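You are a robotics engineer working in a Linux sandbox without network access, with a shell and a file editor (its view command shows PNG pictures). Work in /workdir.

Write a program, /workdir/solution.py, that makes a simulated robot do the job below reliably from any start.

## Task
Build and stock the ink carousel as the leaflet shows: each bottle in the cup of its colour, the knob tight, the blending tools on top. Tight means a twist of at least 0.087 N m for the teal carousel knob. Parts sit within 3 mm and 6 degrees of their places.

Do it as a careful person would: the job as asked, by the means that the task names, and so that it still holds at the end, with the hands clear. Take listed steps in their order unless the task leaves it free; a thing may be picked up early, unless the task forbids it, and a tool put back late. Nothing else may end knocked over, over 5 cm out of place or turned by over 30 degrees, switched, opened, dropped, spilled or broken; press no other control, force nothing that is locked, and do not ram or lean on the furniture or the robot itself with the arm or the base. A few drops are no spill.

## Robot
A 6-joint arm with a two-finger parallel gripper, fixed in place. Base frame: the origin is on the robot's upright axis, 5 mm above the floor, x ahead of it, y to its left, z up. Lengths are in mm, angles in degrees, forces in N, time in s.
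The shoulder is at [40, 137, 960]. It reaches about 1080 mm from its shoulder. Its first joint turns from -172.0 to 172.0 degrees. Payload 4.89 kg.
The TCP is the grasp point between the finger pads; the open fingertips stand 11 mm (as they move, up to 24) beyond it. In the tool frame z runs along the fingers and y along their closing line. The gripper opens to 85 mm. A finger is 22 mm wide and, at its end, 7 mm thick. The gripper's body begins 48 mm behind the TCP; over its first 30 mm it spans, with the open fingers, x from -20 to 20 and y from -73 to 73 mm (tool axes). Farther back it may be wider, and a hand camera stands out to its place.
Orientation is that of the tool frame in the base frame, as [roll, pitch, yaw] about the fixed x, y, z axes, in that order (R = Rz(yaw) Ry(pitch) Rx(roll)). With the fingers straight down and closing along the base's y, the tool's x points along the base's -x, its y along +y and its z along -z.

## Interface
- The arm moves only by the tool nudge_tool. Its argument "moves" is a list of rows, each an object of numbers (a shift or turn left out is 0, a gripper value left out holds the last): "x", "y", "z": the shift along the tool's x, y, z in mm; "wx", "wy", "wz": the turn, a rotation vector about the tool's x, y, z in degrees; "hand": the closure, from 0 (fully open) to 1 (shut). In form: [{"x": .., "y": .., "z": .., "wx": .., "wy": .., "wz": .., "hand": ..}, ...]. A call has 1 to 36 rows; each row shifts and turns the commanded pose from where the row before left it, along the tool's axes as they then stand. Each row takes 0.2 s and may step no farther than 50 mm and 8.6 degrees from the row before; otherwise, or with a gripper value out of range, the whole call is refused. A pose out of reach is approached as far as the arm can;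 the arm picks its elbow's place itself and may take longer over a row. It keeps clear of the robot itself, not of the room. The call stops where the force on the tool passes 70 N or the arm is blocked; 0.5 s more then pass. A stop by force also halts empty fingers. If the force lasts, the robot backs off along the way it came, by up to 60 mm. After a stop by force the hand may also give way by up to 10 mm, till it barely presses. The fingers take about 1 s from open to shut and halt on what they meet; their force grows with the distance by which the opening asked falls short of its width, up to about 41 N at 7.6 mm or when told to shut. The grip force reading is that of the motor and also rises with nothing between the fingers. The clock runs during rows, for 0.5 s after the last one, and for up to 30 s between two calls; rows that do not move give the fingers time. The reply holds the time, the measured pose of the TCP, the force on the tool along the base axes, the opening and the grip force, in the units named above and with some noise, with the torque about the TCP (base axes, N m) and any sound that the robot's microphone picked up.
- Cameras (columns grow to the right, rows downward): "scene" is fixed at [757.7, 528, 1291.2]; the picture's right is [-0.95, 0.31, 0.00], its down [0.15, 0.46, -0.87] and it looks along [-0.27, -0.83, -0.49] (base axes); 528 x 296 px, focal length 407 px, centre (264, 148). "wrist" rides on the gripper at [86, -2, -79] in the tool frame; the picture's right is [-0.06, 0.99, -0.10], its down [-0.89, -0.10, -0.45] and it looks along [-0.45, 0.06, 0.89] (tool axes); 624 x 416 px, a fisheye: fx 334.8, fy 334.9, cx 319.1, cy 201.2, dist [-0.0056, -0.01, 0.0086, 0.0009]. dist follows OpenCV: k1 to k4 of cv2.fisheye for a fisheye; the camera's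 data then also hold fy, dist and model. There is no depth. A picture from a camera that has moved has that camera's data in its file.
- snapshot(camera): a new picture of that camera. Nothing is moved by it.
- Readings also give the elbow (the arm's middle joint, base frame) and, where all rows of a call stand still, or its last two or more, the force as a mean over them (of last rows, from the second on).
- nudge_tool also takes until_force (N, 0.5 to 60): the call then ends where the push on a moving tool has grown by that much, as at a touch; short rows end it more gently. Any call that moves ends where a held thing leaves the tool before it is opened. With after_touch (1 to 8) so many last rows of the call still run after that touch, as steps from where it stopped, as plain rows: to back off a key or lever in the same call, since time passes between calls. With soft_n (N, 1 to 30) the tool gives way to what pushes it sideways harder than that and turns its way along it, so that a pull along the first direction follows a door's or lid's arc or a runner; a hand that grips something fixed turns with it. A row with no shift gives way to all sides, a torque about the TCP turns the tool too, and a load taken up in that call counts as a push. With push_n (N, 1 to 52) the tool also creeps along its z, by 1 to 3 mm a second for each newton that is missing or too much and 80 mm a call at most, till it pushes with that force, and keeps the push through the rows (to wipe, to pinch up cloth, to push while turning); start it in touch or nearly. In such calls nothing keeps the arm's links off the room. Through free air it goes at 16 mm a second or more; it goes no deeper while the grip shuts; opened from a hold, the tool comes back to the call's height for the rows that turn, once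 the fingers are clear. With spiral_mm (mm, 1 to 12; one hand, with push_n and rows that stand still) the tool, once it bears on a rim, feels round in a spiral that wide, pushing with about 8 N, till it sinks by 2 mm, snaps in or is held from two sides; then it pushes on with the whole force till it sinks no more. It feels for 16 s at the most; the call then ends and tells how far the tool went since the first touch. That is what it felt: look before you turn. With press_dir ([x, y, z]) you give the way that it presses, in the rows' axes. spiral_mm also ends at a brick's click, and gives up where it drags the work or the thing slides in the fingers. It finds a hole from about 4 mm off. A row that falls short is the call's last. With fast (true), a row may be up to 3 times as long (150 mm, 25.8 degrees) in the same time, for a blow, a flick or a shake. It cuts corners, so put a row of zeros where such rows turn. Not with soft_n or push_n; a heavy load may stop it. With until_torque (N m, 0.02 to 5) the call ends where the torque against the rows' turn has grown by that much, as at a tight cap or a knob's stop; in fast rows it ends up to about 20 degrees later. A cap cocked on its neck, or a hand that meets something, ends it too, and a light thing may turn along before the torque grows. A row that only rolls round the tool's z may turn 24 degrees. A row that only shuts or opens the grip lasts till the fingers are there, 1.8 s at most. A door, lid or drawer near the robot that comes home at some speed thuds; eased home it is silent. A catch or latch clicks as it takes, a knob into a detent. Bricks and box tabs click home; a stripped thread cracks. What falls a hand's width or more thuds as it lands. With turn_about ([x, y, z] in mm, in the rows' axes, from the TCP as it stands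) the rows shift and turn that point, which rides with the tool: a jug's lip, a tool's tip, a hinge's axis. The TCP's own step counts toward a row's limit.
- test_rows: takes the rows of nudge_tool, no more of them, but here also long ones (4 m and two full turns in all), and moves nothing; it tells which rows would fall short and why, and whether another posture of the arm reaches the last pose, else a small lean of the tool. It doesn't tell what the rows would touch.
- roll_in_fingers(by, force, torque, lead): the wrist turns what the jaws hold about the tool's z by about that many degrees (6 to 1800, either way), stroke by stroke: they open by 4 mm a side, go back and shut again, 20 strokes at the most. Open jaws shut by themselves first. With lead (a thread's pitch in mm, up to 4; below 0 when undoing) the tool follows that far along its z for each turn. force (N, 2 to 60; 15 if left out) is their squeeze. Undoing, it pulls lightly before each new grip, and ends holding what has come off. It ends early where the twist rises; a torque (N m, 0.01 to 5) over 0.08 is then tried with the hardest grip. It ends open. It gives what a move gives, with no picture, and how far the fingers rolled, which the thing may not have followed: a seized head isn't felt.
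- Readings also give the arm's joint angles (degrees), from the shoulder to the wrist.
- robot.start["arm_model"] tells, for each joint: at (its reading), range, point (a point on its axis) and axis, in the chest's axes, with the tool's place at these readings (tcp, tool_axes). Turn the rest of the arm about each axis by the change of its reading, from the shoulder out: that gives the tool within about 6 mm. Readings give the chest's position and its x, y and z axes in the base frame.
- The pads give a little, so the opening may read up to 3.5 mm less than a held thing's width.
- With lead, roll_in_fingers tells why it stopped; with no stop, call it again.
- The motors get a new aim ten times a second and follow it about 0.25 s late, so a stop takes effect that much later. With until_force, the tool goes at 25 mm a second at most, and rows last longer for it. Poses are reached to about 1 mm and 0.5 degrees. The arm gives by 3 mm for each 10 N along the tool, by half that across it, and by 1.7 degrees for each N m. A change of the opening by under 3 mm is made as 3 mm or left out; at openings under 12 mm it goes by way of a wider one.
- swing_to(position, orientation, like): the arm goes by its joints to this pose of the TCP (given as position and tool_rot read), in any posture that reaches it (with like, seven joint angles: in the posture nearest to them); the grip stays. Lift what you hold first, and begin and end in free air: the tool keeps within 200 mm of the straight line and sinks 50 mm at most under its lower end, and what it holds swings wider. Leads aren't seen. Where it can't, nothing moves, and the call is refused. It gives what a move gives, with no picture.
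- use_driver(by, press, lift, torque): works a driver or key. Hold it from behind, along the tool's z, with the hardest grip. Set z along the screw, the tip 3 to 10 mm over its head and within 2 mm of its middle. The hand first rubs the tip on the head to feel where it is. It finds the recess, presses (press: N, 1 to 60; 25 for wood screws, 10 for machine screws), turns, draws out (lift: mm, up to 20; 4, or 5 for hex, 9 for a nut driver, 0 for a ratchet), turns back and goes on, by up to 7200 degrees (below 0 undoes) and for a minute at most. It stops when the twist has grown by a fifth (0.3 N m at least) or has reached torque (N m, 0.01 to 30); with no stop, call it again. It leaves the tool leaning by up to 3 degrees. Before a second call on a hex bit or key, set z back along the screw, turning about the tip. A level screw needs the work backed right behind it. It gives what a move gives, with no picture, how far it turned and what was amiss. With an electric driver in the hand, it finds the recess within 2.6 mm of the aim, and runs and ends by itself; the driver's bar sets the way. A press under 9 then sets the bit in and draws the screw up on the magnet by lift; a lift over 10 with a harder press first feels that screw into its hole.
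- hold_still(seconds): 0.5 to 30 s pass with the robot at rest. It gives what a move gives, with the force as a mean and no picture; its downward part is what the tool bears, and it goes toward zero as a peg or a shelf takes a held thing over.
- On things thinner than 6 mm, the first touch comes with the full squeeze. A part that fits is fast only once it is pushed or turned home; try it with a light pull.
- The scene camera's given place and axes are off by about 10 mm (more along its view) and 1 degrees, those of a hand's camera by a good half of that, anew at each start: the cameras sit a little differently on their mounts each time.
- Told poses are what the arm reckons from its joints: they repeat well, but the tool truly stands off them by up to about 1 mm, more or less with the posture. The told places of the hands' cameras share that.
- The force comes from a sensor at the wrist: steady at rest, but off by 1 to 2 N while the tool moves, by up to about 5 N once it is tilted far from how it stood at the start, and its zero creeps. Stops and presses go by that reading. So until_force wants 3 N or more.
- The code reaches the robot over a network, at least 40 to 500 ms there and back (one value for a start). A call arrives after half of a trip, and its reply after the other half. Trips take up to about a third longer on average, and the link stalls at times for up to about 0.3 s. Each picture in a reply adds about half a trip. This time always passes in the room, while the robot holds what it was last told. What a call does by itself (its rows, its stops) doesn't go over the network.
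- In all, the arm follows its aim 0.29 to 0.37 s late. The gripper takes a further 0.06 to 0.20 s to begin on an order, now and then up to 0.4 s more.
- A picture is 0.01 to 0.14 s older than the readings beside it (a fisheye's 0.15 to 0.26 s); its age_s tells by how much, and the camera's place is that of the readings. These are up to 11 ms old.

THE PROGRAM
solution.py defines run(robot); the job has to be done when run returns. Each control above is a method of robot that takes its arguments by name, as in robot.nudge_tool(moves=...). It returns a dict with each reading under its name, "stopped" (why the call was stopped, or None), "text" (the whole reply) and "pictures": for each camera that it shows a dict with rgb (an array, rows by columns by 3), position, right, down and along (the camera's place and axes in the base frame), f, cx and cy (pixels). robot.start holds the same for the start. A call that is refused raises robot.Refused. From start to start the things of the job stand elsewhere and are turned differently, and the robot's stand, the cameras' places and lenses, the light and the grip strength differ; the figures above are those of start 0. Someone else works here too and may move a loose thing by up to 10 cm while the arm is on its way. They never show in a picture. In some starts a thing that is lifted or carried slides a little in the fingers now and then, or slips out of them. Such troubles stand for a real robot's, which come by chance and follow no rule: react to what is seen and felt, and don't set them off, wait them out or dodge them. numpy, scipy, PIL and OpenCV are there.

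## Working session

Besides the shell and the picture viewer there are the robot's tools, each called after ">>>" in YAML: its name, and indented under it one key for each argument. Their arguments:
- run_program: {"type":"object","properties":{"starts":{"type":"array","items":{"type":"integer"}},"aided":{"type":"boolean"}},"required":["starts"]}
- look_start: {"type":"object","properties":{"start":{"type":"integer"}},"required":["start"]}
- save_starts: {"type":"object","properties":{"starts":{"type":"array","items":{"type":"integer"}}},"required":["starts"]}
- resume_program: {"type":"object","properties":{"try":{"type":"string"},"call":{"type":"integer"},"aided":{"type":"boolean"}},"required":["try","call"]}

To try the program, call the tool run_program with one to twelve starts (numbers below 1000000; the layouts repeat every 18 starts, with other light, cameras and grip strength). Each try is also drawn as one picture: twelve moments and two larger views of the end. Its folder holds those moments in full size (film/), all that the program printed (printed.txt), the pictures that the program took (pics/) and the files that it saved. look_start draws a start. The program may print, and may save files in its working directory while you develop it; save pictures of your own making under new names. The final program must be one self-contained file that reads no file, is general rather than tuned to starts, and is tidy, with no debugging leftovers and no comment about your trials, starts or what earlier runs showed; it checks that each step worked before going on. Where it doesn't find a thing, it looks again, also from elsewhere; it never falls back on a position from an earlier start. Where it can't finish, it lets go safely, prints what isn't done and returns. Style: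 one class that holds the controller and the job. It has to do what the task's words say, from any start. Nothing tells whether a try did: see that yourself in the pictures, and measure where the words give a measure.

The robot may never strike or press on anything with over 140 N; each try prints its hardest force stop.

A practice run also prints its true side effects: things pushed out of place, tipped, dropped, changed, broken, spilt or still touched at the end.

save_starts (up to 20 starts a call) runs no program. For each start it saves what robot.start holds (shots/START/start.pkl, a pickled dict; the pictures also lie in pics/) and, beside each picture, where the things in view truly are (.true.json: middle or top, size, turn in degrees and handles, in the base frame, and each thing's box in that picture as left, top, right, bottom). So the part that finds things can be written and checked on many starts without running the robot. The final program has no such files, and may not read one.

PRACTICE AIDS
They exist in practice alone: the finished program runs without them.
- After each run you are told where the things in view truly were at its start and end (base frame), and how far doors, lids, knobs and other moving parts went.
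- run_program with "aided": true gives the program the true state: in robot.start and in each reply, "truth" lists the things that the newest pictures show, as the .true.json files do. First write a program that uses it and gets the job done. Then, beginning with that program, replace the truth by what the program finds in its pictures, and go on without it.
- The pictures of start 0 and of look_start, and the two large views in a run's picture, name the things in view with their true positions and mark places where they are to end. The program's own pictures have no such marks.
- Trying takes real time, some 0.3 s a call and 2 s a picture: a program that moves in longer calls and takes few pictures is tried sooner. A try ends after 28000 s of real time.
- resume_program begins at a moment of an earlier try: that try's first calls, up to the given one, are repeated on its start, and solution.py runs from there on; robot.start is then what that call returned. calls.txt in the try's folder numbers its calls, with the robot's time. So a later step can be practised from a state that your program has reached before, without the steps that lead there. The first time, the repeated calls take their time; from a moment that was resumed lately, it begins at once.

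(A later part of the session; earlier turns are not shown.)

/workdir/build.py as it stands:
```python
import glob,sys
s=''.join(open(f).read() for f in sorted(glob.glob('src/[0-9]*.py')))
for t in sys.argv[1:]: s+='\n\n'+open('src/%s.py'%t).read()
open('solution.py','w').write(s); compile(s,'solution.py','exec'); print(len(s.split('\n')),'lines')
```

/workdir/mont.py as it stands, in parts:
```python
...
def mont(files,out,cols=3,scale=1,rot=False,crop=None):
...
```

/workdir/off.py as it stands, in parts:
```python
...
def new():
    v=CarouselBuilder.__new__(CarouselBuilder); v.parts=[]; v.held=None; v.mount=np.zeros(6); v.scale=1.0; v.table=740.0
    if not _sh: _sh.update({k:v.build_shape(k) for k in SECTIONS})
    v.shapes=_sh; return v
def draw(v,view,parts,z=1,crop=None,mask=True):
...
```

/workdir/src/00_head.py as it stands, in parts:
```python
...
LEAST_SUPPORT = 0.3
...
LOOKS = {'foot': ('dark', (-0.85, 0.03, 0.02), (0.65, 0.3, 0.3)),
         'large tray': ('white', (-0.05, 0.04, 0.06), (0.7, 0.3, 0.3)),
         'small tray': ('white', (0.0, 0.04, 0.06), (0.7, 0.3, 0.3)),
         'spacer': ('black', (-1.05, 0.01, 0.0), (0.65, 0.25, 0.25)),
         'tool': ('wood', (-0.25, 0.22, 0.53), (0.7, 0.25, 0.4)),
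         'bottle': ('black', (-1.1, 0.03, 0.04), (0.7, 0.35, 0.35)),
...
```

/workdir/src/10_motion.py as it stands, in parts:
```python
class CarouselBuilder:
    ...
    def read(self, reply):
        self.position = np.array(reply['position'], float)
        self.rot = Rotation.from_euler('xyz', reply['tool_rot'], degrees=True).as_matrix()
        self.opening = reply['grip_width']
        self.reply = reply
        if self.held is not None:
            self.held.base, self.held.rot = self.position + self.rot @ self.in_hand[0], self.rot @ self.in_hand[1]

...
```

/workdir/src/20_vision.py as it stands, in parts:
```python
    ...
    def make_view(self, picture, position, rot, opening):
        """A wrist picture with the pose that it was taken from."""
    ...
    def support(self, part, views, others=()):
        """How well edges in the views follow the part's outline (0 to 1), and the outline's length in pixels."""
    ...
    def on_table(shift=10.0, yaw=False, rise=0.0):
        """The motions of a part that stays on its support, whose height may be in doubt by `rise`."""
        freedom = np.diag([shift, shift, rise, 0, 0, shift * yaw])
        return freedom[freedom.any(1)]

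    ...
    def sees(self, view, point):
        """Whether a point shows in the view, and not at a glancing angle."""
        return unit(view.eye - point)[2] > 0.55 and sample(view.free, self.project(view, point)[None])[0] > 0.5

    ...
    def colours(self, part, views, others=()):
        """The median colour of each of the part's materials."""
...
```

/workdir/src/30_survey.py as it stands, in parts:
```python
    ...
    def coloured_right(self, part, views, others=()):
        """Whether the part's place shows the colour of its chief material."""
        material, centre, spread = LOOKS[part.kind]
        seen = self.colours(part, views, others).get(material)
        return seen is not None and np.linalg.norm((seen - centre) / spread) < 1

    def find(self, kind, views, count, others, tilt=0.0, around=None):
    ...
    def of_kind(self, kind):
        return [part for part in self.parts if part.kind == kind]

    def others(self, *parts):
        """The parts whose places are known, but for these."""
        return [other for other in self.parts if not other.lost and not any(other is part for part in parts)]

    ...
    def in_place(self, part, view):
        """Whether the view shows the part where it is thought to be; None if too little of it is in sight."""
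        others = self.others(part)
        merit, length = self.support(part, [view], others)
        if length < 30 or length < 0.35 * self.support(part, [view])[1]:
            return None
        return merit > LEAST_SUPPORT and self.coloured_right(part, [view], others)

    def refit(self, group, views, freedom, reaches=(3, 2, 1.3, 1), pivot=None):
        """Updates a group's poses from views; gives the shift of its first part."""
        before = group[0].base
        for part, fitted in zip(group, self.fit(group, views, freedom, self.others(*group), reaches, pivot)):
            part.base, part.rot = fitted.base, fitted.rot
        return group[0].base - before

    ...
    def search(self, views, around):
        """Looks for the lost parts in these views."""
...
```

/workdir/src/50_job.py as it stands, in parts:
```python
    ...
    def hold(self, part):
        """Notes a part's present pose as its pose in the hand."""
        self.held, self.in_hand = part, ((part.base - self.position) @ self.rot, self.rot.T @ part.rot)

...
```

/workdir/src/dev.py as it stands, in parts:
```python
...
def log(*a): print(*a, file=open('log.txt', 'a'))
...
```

View /workdir/runs/018_start0/film.png

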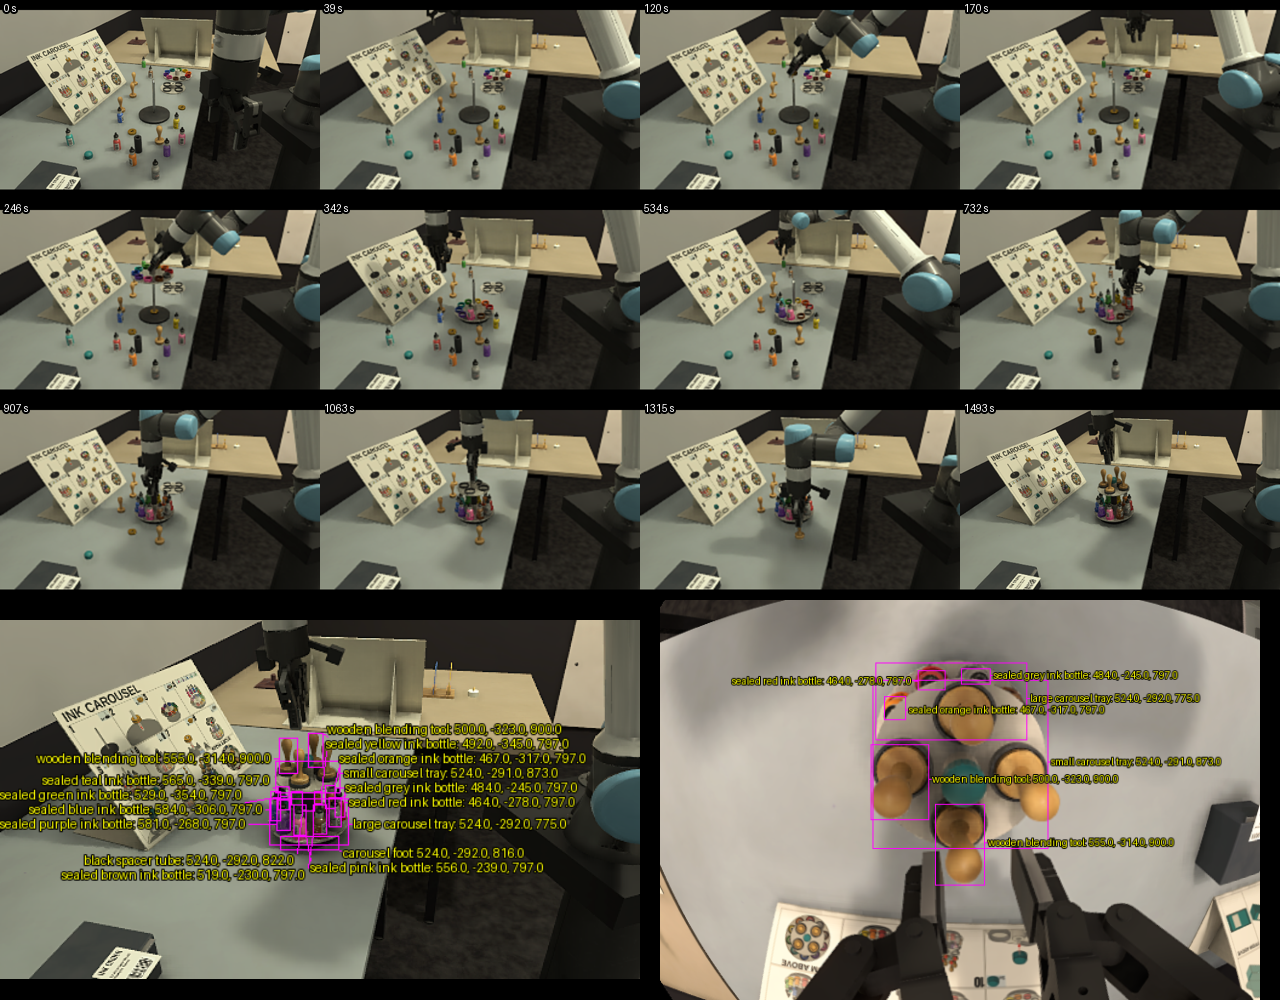

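```bash
cd /workdir && grep -n -B3 -A12 'PLAN spacer' runs/018_start21/log.txt | cut -c1-260 | head -40; grep -n -i 'thud\|left the\|sound\|slip' runs/018_start*/log.txt | cut -c1-300 | head -20; echo; grep -A75 'PLAN knob' runs/018_start0/log.txt | cut -c1-200
```

```text
124-      . 791.0 [ 222.7 -543.6  846.7] F [0.0, 0.2, 1.9] T -0.02 w 16.0 j6 -57.6 ['stopped in row 11: FORCE']
125-  lower True [-0.1 -0.6 -0.7]
126-    refit track_carousel large tray 1 [-0.  -0.4  0. ] sup 0.65 2663 err [-0.7 -0.6  0.8] tilt 0
127:PLAN spacer [ 390.8 -680.2  748.8] r785 -> [ 209.3 -607.6  807.4]  [array([-72.,   0.]), array([-90.,   0.])] 0.0s pic 92 t 803.4
128-    refit take spacer 1 [ 0.3 -0.   0. ] sup 0.74 441 err [-0.8 -0.3  1.5] tilt 0
129-    refit take spacer 2 [-0.1 -0.  -0.1] sup 0.75 440 err [-0.9 -0.3  1.5] tilt 0
130-    hold True w 24.3 35.8 sup 0.71 351 err [-0.5 -1.2  0.9] tilt 0 pic 93
131-      . 830.6 [ 391.2 -680.3  986.5] F [0.2, 0.2, -0.4] T -0.02 w 17.9 j6 -2.0 ['stopped in row 7: the held thing left the tool; the commanded pose is now the measured one']
132-    hold False w 17.9 0.0 sup 0.02 308 err [100.  -33.8 184.8] tilt 90 pic 94
133-  BRING False pic 94
134-  PUT_DOWN None pic 94
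135-  LOST [('spacer', array([ 391.1, -679.9,  915. ]), 'err [100.  -33.8 184.8] tilt 90')] pic 94
136-  FOUND [('spacer', False, array([ 269.3, -667.2,  761.2]), array([0.7, 0.7, 0. ]), 'err [-0.7 -0.1  1.2] tilt 90')]
137:PLAN spacer [ 269.6 -667.3  761.2] r720 -> [ 209.3 -607.6  807.4]  None 0.4s pic 99 t 851.3
138:PLAN spacer [ 269.1 -667.1  761.2] r719 -> [ 198.4 -795.6  748.8] aside None 0.1s pic 101 t 860.8
139:PLAN spacer [ 269.4 -667.   761.2] r719 -> [ 168.6 -795.6  761.2] aside None 0.5s pic 103 t 870.1
140-  SET_ASIDE False pic 102
141-FAILED Traceback (most recent call last):
142-  File "solution.py", line 1360, in wrapped
143-    try: build(); log('DONE')
144-         ~~~~~^^
145-  File "solution.py", line 1287, in build
146-    self.install(spacer, self.on_post(61))
147-    ~~~~~~~~~~~~^^^^^^^^^^^^^^^^^^^^^^^^^^
148-  File "solution.py", line 1256, in install
149-    raise RuntimeError('the %s could not be put in its place' % part.name)
150-RuntimeError: the spacer could not be put in its place
151-
runs/018_start0/log.txt:18:      . 190.7 [ 284.5 -630.6  799.3] F [0.5, -0.1, -0.7] T -0.06 w 12.0 j6 -0.9 ['stopped in row 6: the held thing left the tool; the commanded pose is now the measured one']
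runs/018_start21/log.txt:131:      . 830.6 [ 391.2 -680.3  986.5] F [0.2, 0.2, -0.4] T -0.02 w 17.9 j6 -2.0 ['stopped in row 7: the held thing left the tool; the commanded pose is now the measured one']

PLAN knob [ 797.3 -125.3  734.9] r807 -> [ 524.3 -292.2  885.4]  [array([9., 0.]), array([-45.,   0.])] 0.1s pic 122 t 1016.7
    refit take knob 1 [0.4 0.4 0. ] sup 0.80 198 
    refit take knob 2 [-0.2 -0.1  0.2] sup 0.80 199 
    hold True w 26.4 31.9 sup 0.82 131  pic 123
    hold True w 26.4 31.8 sup 0.70 131  pic 124
    hold True w 26.4 31.6 sup 0.70 131  pic 125
    refit track_carousel foot 2 [-0.2  0.   0.7] sup 0.18 45 err [ 1.  -0.2  0.5] tilt 0
      . 1057.6 [ 524.1 -292.1  921.8] F [-0.7, -1.2, 0.4] T 0.0 w 26.4 j6 -1.2 ['stopped in row 6: FORCE']
  lower True [-0.   0.1  9.1]
      . 1062.6 [ 522.7 -291.2  921.4] F [-5.6, 1.7, 2.4] T 0.0 w 26.4 j6 158.9 []
      . 1085.2 [ 523.8 -291.9  920.4] F [-1.3, -0.2, 3.5] T 0.0 w 25.9 j6 157.3 []
      . 1110.9 [ 524.  -291.6  919. ] F [-0.6, -0.3, -1.9] T -0.01 w 25.9 j6 158.0 []
      . 1138.1 [ 523.8 -291.8  919.1] F [-0.7, -0.7, 0.1] T -0.03 w 26.4 j6 157.9 []
      . 1166.5 [ 523.9 -292.   917.2] F [-1.0, -0.7, -0.1] T -0.01 w 25.7 j6 157.8 []
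      . 1197.9 [ 523.9 -291.7  917.2] F [-1.6, -1.1, -2.1] T 0.0 w 26.4 j6 158.3 []
      . 1222.6 [ 524.2 -291.7  915.7] F [-0.1, -0.5, 1.0] T 0.01 w 25.9 j6 157.7 []
      . 1246.8 [ 524.3 -291.8  915.4] F [0.0, -1.1, -0.2] T -0.02 w 25.9 j6 158.0 []
      . 1270.5 [ 524.  -291.6  912.9] F [-0.9, 0.4, 0.1] T -0.07 w 26.4 j6 105.5 ['stopped in row 31: the torque grew by the amount asked; the commanded pose is now the measured one']
      . 1272.4 [ 524.  -291.6  913. ] F [-0.4, -0.5, 0.6] T 0.0 w 26.4 j6 106.8 []
      . 1273.6 [ 523.9 -291.6  912.9] F [-0.6, -0.9, 0.5] T 0.06 w 26.4 j6 108.8 []
      . 1274.9 [ 523.9 -291.6  912.9] F [0.0, -0.5, 0.4] T 0.07 w 26.4 j6 110.7 []
      . 1276.1 [ 523.9 -291.6  912.9] F [-0.1, -0.6, 0.8] T 0.09 w 26.4 j6 112.6 []
      . 1277.3 [ 523.9 -291.6  912.9] F [-0.4, -0.9, 0.4] T 0.08 w 26.4 j6 114.5 []
      . 1278.5 [ 523.9 -291.7  912.9] F [0.0, -1.3, 0.3] T 0.08 w 26.4 j6 116.8 []
      . 1279.8 [ 523.9 -291.7  912.9] F [-0.9, -0.6, 0.9] T 0.08 w 26.4 j6 118.7 []
      . 1281.0 [ 523.9 -291.6  912.9] F [-1.1, -0.9, 0.6] T 0.51 w 26.4 j6 119.8 []
  SCREW_DOWN True pic 125
    refit track_carousel small tray 1 [0.5 1.  0. ] sup 0.79 2974 err [ 0.5 -0.1 -0.8] tilt 0
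PLAN tool [ 558.2 -118.8  734.9] r571 -> [ 548.2 -259.2  863.7]  [array([-27.5,   0. ]), array([-45.5,   0. ])] 0.0s pic 128 t 1294.3
    refit take tool 1 [-1.6  0.6  0. ] sup 0.64 392 
    refit take tool 2 [ 0.2 -0.1 -0.2] sup 0.65 391 
    hold True w 21.1 32.2 sup 0.61 396  pic 129
    hold True w 21.1 30.9 sup 0.52 396  pic 130
    hold True w 21.1 31.8 sup 0.58 385  pic 131
    refit track_carousel small tray 2 [-0.1 -0.1  0.9] sup 0.73 2465 err [ 0.4 -0.2  0.1] tilt 0
  lower True [-0.1 -0.8 -1.1]
    refit track_carousel small tray 1 [-0.2 -0.9  0. ] sup 0.75 2473 err [ 0.2 -0.1 -0.8] tilt 0
PLAN tool [ 537.2 -604.4  734.9] r809 -> [ 492.4 -268.2  863.7]  [array([-64.,   0.]), array([-46.,   0.])] 0.0s pic 134 t 1340.8
    refit take tool 1 [ 0.7 -0.2  0. ] sup 0.57 385 
    refit take tool 2 [-0.1  0.  -0.1] sup 0.57 385 
    hold True w 21.1 31.1 sup 0.56 388  pic 135
    hold True w 21.1 31.4 sup 0.59 387  pic 136
    hold True w 21.1 31.8 sup 0.64 394  pic 137
    refit track_carousel small tray 2 [-0.1 -0.   0.7] sup 0.70 1716 err [ 0.1 -0.2 -0.1] tilt 0
      . 1384.9 [ 492.9 -268.7  940.4] F [-0.3, -0.8, 1.1] T 0.0 w 21.1 j6 -0.8 ['stopped in row 10: FORCE']
  lower True [ 0.4 -1.  -0.8]
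    refit track_carousel small tray 1 [ 0.8 -0.3  0. ] sup 0.76 2329 err [ 0.9 -0.5 -0.8] tilt 0
PLAN tool [ 647.2 -367.7  734.9] r744 -> [ 501.2 -324.4  863.7]  [array([-45.6,   0. ]), array([-54.6,   0. ])] 0.0s pic 140 t 1395.1
    refit take tool 1 [-0.3  0.6  0. ] sup 0.62 384 
    refit take tool 2 [ 0.1 -0.1 -0.1] sup 0.63 384 
    hold True w 21.1 31.0 sup 0.58 391  pic 141
    hold True w 21.1 31.8 sup 0.50 390  pic 142
    hold True w 21.1 31.2 sup 0.67 392  pic 143
    refit track_carousel small tray 2 [-0.2  0.   0.5] sup 0.74 2247 err [ 0.7 -0.5 -0.3] tilt 0
      . 1434.9 [ 501.4 -324.7  940.5] F [-0.4, -0.5, 1.4] T 0.01 w 21.1 j6 4.3 ['stopped in row 9: FORCE']
  lower True [ 0.4 -0.1 -0.3]
    refit track_carousel small tray 1 [0.1 0.2 0. ] sup 0.78 2152 err [ 0.7 -0.2 -0.8] tilt 0
PLAN tool [ 571.7 -479.3  734.9] r746 -> [ 556.8 -315.9  863.7]  [array([-54.4,   0. ]), array([-45.4,   0. ])] 0.0s pic 146 t 1445.5
    refit take tool 1 [-0.1  0.7  0. ] sup 0.59 389 
    refit take tool 2 [ 0.1 -0.1 -0.1] sup 0.60 388 
    hold True w 21.1 31.9 sup 0.56 393  pic 147
    hold True w 21.1 31.8 sup 0.54 390  pic 148
    hold True w 21.1 31.4 sup 0.50 393  pic 149
    refit track_carousel small tray 2 [ 0.  -0.1  0.5] sup 0.73 2381 err [ 0.8 -0.3 -0.3] tilt 0
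      . 1485.2 [ 556.6 -315.5  941.5] F [-1.0, -0.1, 1.3] T -0.02 w 21.1 j6 0.2 ['stopped in row 9: FORCE']
  lower True [-0.2  0.1  0.8]
    refit track_carousel small tray 1 [-0.7  0.9  0. ] sup 0.75 2042 err [ 0.1 -0.4 -0.8] tilt 0
DONE
cpu 82
```

```bash
cd /workdir && for k in 0 21 25; do echo == $k; grep 'hold ' runs/018_start$k/log.txt | awk '{print $0}' | python3 -c "
import sys,re
for l in sys.stdin:
    m=re.search(r'err \[(.*?)\] tilt (\d+)',l)
    if m:
        e=list(map(float,m.group(1).split()))
        if max(map(abs,e))>2.2 or int(m.group(2))>2: print(l.strip())
"; grep 'LOST\|FOUND\|TAKE\|BRING\|FORCE\|cpu' runs/018_start$k/log.txt | cut -c1-200; done; cat runs/018_start21/printed.txt; tail -5 runs/018_start21/calls.txt | cut -c1-200
```

```text
== 0
hold False w 12.0 0.0 sup 0.02 5285 err [ 1.1 -0.2 25.5] tilt 0 pic 24
      . 143.5 [ 519.5 -287.2  776.9] F [0.7, -0.4, -0.3] T 0.03 w 31.9 j6 -1.6 ['stopped in row 28: FORCE']
  LOST [('blue bottle', array([ 663.1, -294.1,  734.9]), 'err [ 1.1 -0.1 -0.3] tilt 0')] pic 18
  FOUND [('blue bottle', False, array([ 662.8, -294.2,  734.9]), array([0., 0., 1.]), 'err [ 0.8 -0.2 -0.3] tilt 0')]
  TAKE False pic 24
  LOST [('large tray', array([ 286.1, -641.2,  760.5]), 'err [ 1.1 -0.2 25.5] tilt 0')] pic 24
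  FOUND [('large tray', False, array([ 284.9, -641.6,  734.9]), array([0., 0., 1.]), 'err [-0.1 -0.6 -0.2] tilt 0')]
      . 259.3 [ 515.8 -284.1  848.3] F [0.6, -1.5, -1.5] T 0.07 w 24.5 j6 -1.3 ['stopped in row 4: FORCE']
      . 263.4 [ 515.5 -283.8  798. ] F [1.9, -1.5, 0.9] T 0.04 w 24.5 j6 -1.8 ['stopped in row 16: FORCE']
  LOST [('blue bottle', array([ 662.8, -294.2,  734.9]), 'err [ 0.8 -0.2 -0.3] tilt 0')] pic 33
  FOUND [('blue bottle', False, array([ 662.8, -294.1,  734.9]), array([0., 0., 1.]), 'err [ 0.8 -0.1 -0.3] tilt 0')]
  LOST [('blue bottle', array([ 662.8, -294.1,  734.9]), 'err [ 0.8 -0.1 -0.3] tilt 0')] pic 42
  FOUND [('blue bottle', False, array([ 662.9, -294. ,  734.9]), array([0., 0., 1.]), 'err [ 0.9 -0.  -0.3] tilt 0')]
  LOST [('blue bottle', array([ 662.9, -294. ,  734.9]), 'err [ 0.9 -0.  -0.3] tilt 0')] pic 51
  FOUND [('blue bottle', False, array([ 662.9, -294.1,  734.9]), array([0., 0., 1.]), 'err [ 0.9 -0.1 -0.3] tilt 0')]
      . 457.1 [ 584.8 -303.8  828. ] F [-0.5, 0.3, 1.1] T 0.0 w 15.1 j6 3.9 ['stopped in row 11: FORCE']
      . 682.6 [ 466.4 -317.2  829.2] F [-0.4, 0.0, 1.5] T -0.01 w 15.6 j6 -24.0 ['stopped in row 11: FORCE']
      . 738.6 [ 463.7 -279.1  829.9] F [0.1, -0.5, 1.3] T 0.0 w 15.6 j6 -2.9 ['stopped in row 11: FORCE']
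      . 792.7 [ 482.5 -245.7  829. ] F [-0.3, -0.7, 1.9] T -0.01 w 15.6 j6 38.0 ['stopped in row 10: FORCE']
      . 853.7 [ 514.  -229.   831.1] F [0.3, -0.8, 1.4] T 0.03 w 15.1 j6 -33.2 ['stopped in row 11: FORCE']
      . 905.3 [ 524.2 -292.9  862.4] F [-0.2, -0.2, 1.4] T -0.02 w 23.5 j6 -1.2 ['stopped in row 11: FORCE']
      . 954.6 [ 523.7 -292.3  875.7] F [-1.0, 0.0, 1.2] T -0.02 w 31.7 j6 -1.3 ['stopped in row 24: FORCE']
      . 1003.1 [ 524.7 -293.2  923.2] F [-0.5, 0.0, -0.1] T -0.02 w 24.5 j6 -1.2 ['stopped in row 10: FORCE']
      . 1005.8 [ 524.6 -293.4  898.1] F [-0.8, -0.2, 1.5] T -0.01 w 24.5 j6 -1.7 ['stopped in row 9: FORCE']
      . 1057.6 [ 524.1 -292.1  921.8] F [-0.7, -1.2, 0.4] T 0.0 w 26.4 j6 -1.2 ['stopped in row 6: FORCE']
      . 1384.9 [ 492.9 -268.7  940.4] F [-0.3, -0.8, 1.1] T 0.0 w 21.1 j6 -0.8 ['stopped in row 10: FORCE']
      . 1434.9 [ 501.4 -324.7  940.5] F [-0.4, -0.5, 1.4] T 0.01 w 21.1 j6 4.3 ['stopped in row 9: FORCE']
      . 1485.2 [ 556.6 -315.5  941.5] F [-1.0, -0.1, 1.3] T -0.02 w 21.1 j6 0.2 ['stopped in row 9: FORCE']
cpu 82
== 21
hold True w 15.6 32.2 sup 0.36 275 err [-0.4 -0.2  4.3] tilt 1 pic 53
hold False w 17.9 0.0 sup 0.02 308 err [100.  -33.8 184.8] tilt 90 pic 94
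  LOST [('pink bottle', array([ 145.5, -780. ,  748.8]), 'err [-0.5  0.   1.4] tilt 0')] pic 12
  FOUND [('pink bottle', False, array([ 145.4, -780.1,  748.8]), array([0., 0., 1.]), 'err [-0.6 -0.1  1.4] tilt 0')]
      . 152.9 [ 209.  -599.3  809.6] F [-1.1, -0.6, 0.5] T 0.09 w 31.9 j6 1.7 ['stopped in row 22: FORCE']
      . 204.1 [ 208.7 -595.8  940.7] F [-1.2, -0.8, -1.0] T 0.09 w 24.7 j6 1.7 ['stopped in row 11: FORCE']
      . 211.3 [ 209.1 -596.3  829.8] F [-1.7, -1.0, -1.5] T 0.08 w 24.7 j6 1.7 ['stopped in row 31: FORCE']
  LOST [('yellow bottle', array([  68.5, -952.9,  748.8]), 'err [-0.5 -0.9  1.4] tilt 0')] pic 28
  FOUND [('yellow bottle', False, array([  68.3, -952.7,  748.8]), array([0., 0., 1.]), 'err [-0.7 -0.7  1.4] tilt 0')]
      . 388.7 [ 260.9 -643.5  845.3] F [0.4, -0.3, 1.0] T 0.01 w 16.0 j6 3.9 ['stopped in row 11: FORCE']
      . 442.7 [ 229.7 -667.1  848. ] F [0.8, -0.7, 1.1] T 0.01 w 15.6 j6 19.4 ['stopped in row 10: FORCE']
      . 444.4 [ 229.7 -667.6  847.8] F [0.6, -1.2, 1.4] T 0.01 w 15.6 j6 19.5 ['stopped in row 4: FORCE']
      . 448.1 [ 229.4 -666.9  848. ] F [0.9, -0.8, 1.4] T -0.01 w 15.6 j6 19.4 ['stopped in row 4: FORCE']
      . 451.7 [ 229.8 -667.7  847.6] F [0.5, -0.7, 1.1] T 0.0 w 15.6 j6 19.6 ['stopped in row 4: FORCE']
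      . 509.8 [ 190.4 -667.8  844.4] F [0.7, -0.9, 1.2] T 0.0 w 16.0 j6 52.3 ['stopped in row 11: FORCE']
      . 626.4 [ 146.2 -608.   844.7] F [0.4, -0.8, 1.1] T 0.02 w 15.6 j6 -41.5 ['stopped in row 11: FORCE']
      . 733.6 [ 187.4 -547.3  844.9] F [0.3, -0.9, 1.5] T 0.01 w 15.6 j6 15.5 ['stopped in row 11: FORCE']
      . 791.0 [ 222.7 -543.6  846.7] F [0.0, 0.2, 1.9] T -0.02 w 16.0 j6 -57.6 ['stopped in row 11: FORCE']
  BRING False pic 94
  LOST [('spacer', array([ 391.1, -679.9,  915. ]), 'err [100.  -33.8 184.8] tilt 90')] pic 94
  FOUND [('spacer', False, array([ 269.3, -667.2,  761.2]), array([0.7, 0.7, 0. ]), 'err [-0.7 -0.1  1.2] tilt 90')]
cpu 79
== 25
      . 114.0 [ 372.8 -576.1  839.5] F [1.4, 2.4, -0.6] T -0.23 w 32.8 j6 -10.7 ['stopped in row 9: FORCE']
      . 165.5 [ 566.9 -529.2  817.9] F [0.4, 0.0, 0.2] T 0.02 w 24.3 j6 -2.7 ['stopped in row 6: FORCE']
  LOST [('pink bottle', array([ 313.5, -511.7,  746.1]), 'err [ 0.5  0.3 -1.2] tilt 0')] pic 25
  FOUND [('pink bottle', False, array([ 313.5, -511.6,  746.1]), array([0., 0., 1.]), 'err [ 0.5  0.4 -1.2] tilt 0')]
      . 225.9 [ 259.5 -714.4  813.8] F [0.4, -0.2, 0.8] T 0.02 w 15.7 j6 -3.4 ['stopped in row 6: FORCE']
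  TAKE False pic 35
  LOST [('large tray', array([  10.5, -774.4,  746.1]), 'err [-41.5  51.6  -0.6] tilt 0')] pic 36
  FOUND [('large tray', False, array([  52.3, -826.1,  746.1]), array([0., 0., 1.]), 'err [ 0.3 -0.1 -0.6] tilt 0')]
      . 303.7 [ 372.3 -572.   822.1] F [1.0, 2.3, 0.0] T -0.16 w 25.3 j6 -1.4 ['stopped in row 20: FORCE']
      . 305.7 [ 372.4 -572.2  808.9] F [2.0, 1.8, 0.9] T -0.2 w 25.3 j6 -0.8 ['stopped in row 7: FORCE']
  LOST [('red bottle', array([ 187.5, -927.9,  746.1]), 'err [ 0.5  0.1 -1.2] tilt 0')] pic 46
  FOUND [('red bottle', False, array([ 187.3, -927.8,  746.1]), array([0., 0., 1.]), 'err [ 0.3  0.2 -1.2] tilt 0')]
      . 362.3 [ 408.  -527.6  842.2] F [0.3, 0.5, 0.6] T 0.01 w 15.7 j6 -3.0 ['stopped in row 11: FORCE']
  LOST [('orange bottle', array([ 643.1, -566.6,  746.1]), 'err [ 0.1  0.4 -1.2] tilt 0')] pic 55
  FOUND [('orange bottle', False, array([ 643. , -566.6,  746.1]), array([0., 0., 1.]), 'err [ 0.   0.4 -1.2] tilt 0')]
      . 418.2 [ 433.7 -556.6  840.9] F [0.2, -0.3, 0.8] T 0.02 w 16.0 j6 -37.7 ['stopped in row 11: FORCE']
  LOST [('grey bottle', array([ 687.1, -499.1,  746.1]), 'err [ 1.1  0.9 -1.2] tilt 0')] pic 70
  FOUND [('grey bottle', False, array([ 687.1, -500. ,  746.1]), array([0., 0., 1.]), 'err [ 1.1 -0.  -1.2] tilt 0')]
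  LOST [('ring', array([ 584.5, -438.7,  746.1]), 'err [ 0.5  0.3 -0.6] tilt 0')] pic 91
  FOUND [('ring', False, array([ 585.1, -438.4,  746.1]), array([0., 0., 1.]), 'err [ 1.1  0.6 -0.6] tilt 0')]
  LOST [('ring', array([ 585.1, -438.4,  746.1]), 'err [ 1.1  0.6 -0.6] tilt 0')] pic 106
  FOUND [('ring', False, array([ 585. , -438.4,  746.1]), array([0., 0., 1.]), 'err [ 1.   0.6 -0.6] tilt 0')]
      . 782.1 [ 333.6 -535.5  842.6] F [0.7, 0.2, 1.5] T 0.04 w 15.7 j6 7.9 ['stopped in row 11: FORCE']
      . 828.1 [ 365.6 -517.5  843.8] F [1.5, 1.2, 1.5] T -0.03 w 15.7 j6 -65.1 ['stopped in row 11: FORCE']
      . 876.4 [ 376.  -582.9  876.3] F [0.7, 0.0, 0.8] T 0.02 w 24.3 j6 -1.3 ['stopped in row 12: FORCE']
      . 916.5 [ 376.2 -583.   890.4] F [0.9, -0.1, 0.7] T 0.02 w 32.8 j6 -1.2 ['stopped in row 24: FORCE']
      . 956.9 [ 375.6 -582.4  911.4] F [0.9, -0.1, 0.5] T 0.03 w 24.8 j6 -1.2 ['stopped in row 21: FORCE']
      . 994.5 [ 375.5 -582.2  937.4] F [0.5, -1.2, 0.3] T 0.0 w 26.9 j6 -1.4 ['stopped in row 5: FORCE']
      . 1252.0 [ 411.9 -566.7  956.6] F [0.9, -0.2, 0.7] T 0.03 w 22.1 j6 -3.8 ['stopped in row 10: FORCE']
      . 1293.5 [ 359.2 -544.3  956.4] F [0.7, -0.5, 1.0] T 0.02 w 21.6 j6 1.7 ['stopped in row 9: FORCE']
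      . 1375.9 [ 392.2 -619.5  956.1] F [1.0, -0.2, 0.5] T 0.02 w 22.1 j6 2.7 ['stopped in row 9: FORCE']
cpu 88
Stopped: the spacer could not be put in its place
450 875.9 s test_rows
451 876.4 s test_rows
452 876.8 s test_rows
453 877.2 s test_rows
454 877.7 s test_rows
```

```bash
cd /workdir && ls runs/018_start0/pics | head -5 && ls runs/018_start0/pics | wc -l && cat >> off.py <<'EOF'
import copy, os
_runs={}
def load(run,i):
    """builder with the state at snap i of a run, and that view"""
    if run not in _runs:
        _runs[run]=(pickle.load(open('runs/%s/log.pkl'%run,'rb')),sorted(glob.glob('runs/%s/pics/*wrist*.png'%run)))
    L,F=_runs[run]; c=dict(L[i]); F=F[len(F)-len(L):]
    c['rgb']=cv2.imread(F[i])[:,:,::-1].copy()
    v=new(); v.mount,v.table,v.scale,parts=c['state'][:4]; v.parts=copy.deepcopy(parts)
    v.position,v.rot,v.opening=c['p'],c['R'],c['w']
    if v.parts: v.foot=v.of_kind('foot')[0]
    if c['held']: v.hold(v.parts[c['held'][0]])
    return v,v.make_view(c,c['p'],c['R'],c['w']),c
def named(v,n): return [p for p in v.parts if p.name.startswith(n)]
EOF
cat > t7.py <<'EOF'
from off import *
ims=[]
for run,i,n in [('018_start0',18,'blue'),('018_start21',12,'pink'),('018_start21',28,'yellow'),('018_start25',25,'pink'),('018_start25',46,'red'),('018_start25',55,'orange'),('018_start25',70,'grey'),('018_start25',91,'ring')]:
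  for j in (i-1,i):
    v,view,c=load(run,j)
    if c['by']!='look_from' or not v.parts: continue
    p=[q for q in named(v,n) if not q.mounted][0]
    if p.lost or not v.sees(view,p.base): continue
    v.refit([p],[view],v.on_table(4.0))
    r=v.in_place(p,view)
    print(run,j,n,r,v.support(p,[view],v.others(p)),v.colours(p,[view],v.others(p)).get(LOOKS[p.kind][0]))
    if r is False or r==False: ims.append(draw(v,view,[p],4,35))
cv2.imwrite('v/a.png',mont(ims,4))
EOF
cat mont.py; OMP_NUM_THREADS=1 python t7.py
```

```text
000_scene.json
000_scene.png
000_wrist.json
000_wrist.png
003_wrist.json
306
import sys,cv2,numpy as np,glob
def mont(files,out,cols=3,scale=1,rot=False,crop=None):
    ims=[]
    for f in files:
        im=cv2.imread(f) if isinstance(f,str) else f
        if crop: im=im[crop[1]:crop[3],crop[0]:crop[2]]
        if rot: im=im[::-1,::-1]
        im=cv2.resize(im,None,fx=scale,fy=scale,interpolation=cv2.INTER_CUBIC if scale>=1 else cv2.INTER_AREA)
        if isinstance(f,str): cv2.putText(im,f.split('/')[-1][:-4],(3,14),0,0.45,(0,255,255),1)
        ims.append(im)
    h=max(i.shape[0] for i in ims); w=max(i.shape[1] for i in ims)
    ims=[cv2.copyMakeBorder(i,0,h-i.shape[0],0,w-i.shape[1],0) for i in ims]
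    while len(ims)%cols: ims.append(np.zeros_like(ims[0]))
    cv2.imwrite(out,np.vstack([np.hstack(ims[i:i+cols]) for i in range(0,len(ims),cols)]))
018_start0 18 blue False (np.float64(0.504246095194424), np.float64(59.7325176029354)) None
018_start21 12 pink False (np.float64(0.3604555493933201), np.float64(48.694561981111605)) None
018_start21 28 yellow False (np.float64(0.6607945139834195), np.float64(68.21018795233233)) None
018_start25 25 pink False (np.float64(0.5670354546964792), np.float64(48.89197899034261)) None
018_start25 45 red True (np.float64(0.698470724443179), np.float64(133.75754685583456)) [-1.16  0.02  0.03]
018_start25 46 red False (np.float64(0.8069567616360898), np.float64(56.056777987499764)) None
018_start25 54 orange True (np.float64(0.6520040087399599), np.float64(163.2697279960138)) [-1.25  0.03  0.05]
018_start25 55 orange False (np.float64(0.6741162727414411), np.float64(78.18191538661956)) None
018_start25 69 grey True (np.float64(0.728628309907519), np.float64(155.42749345124784)) [-1.2   0.03  0.04]
018_start25 70 grey False (np.float64(0.7309874435088238), np.float64(34.96015089451667)) None
018_start25 90 ring True (np.float64(0.7572840995848773), np.float64(160.60525514115903)) [-0.84  0.24  1.08]
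018_start25 91 ring False (np.float64(0.8434525775580921), np.float64(217.75743965303803)) [0.2  0.05 0.33]Traceback (most recent call last):
  File "/workdir/t7.py", line 13, in <module>
    cv2.imwrite('v/a.png',mont(ims,4))
                          ~~~~^^^^^^^
  File "/workdir/mont.py", line 14, in mont
    cv2.imwrite(out,np.vstack([np.hstack(ims[i:i+cols]) for i in range(0,len(ims),cols)]))
    ~~~~~~~~~~~^^^^^^^^^^^^^^^^^^^^^^^^^^^^^^^^^^^^^^^^^^^^^^^^^^^^^^^^^^^^^^^^^^^^^^^^^^^
cv2.error: OpenCV(4.12.0) :-1: error: (-5:Bad argument) in function 'imwrite'
> Overload resolution failed:
>  - Expected 'filename' to be a str or path-like object
>  - Expected 'filename' to be a str or path-like object
```

```bash
cd /workdir && python - <<'EOF'
import re
p='src/30_survey.py'; s=open(p).read()
s=s.replace('''        """Whether the part's place shows the colour of its chief material."""
''','''        """Whether the part's place shows the colour of its chief material; None if that is out of sight."""
''')
s=s.replace("        return seen is not None and np.linalg.norm((seen - centre) / spread) < 1\n","        return None if seen is None else bool(np.linalg.norm((seen - centre) / spread) < 1)\n")
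s=s.replace("        return merit > LEAST_SUPPORT and self.coloured_right(part, [view], others)\n","        return bool(merit > 2 * LEAST_SUPPORT) or bool(merit > LEAST_SUPPORT) and self.coloured_right(part, [view], others)\n")
open(p,'w').write(s)
EOF
python build.py dev
```

```text
1365 lines
```

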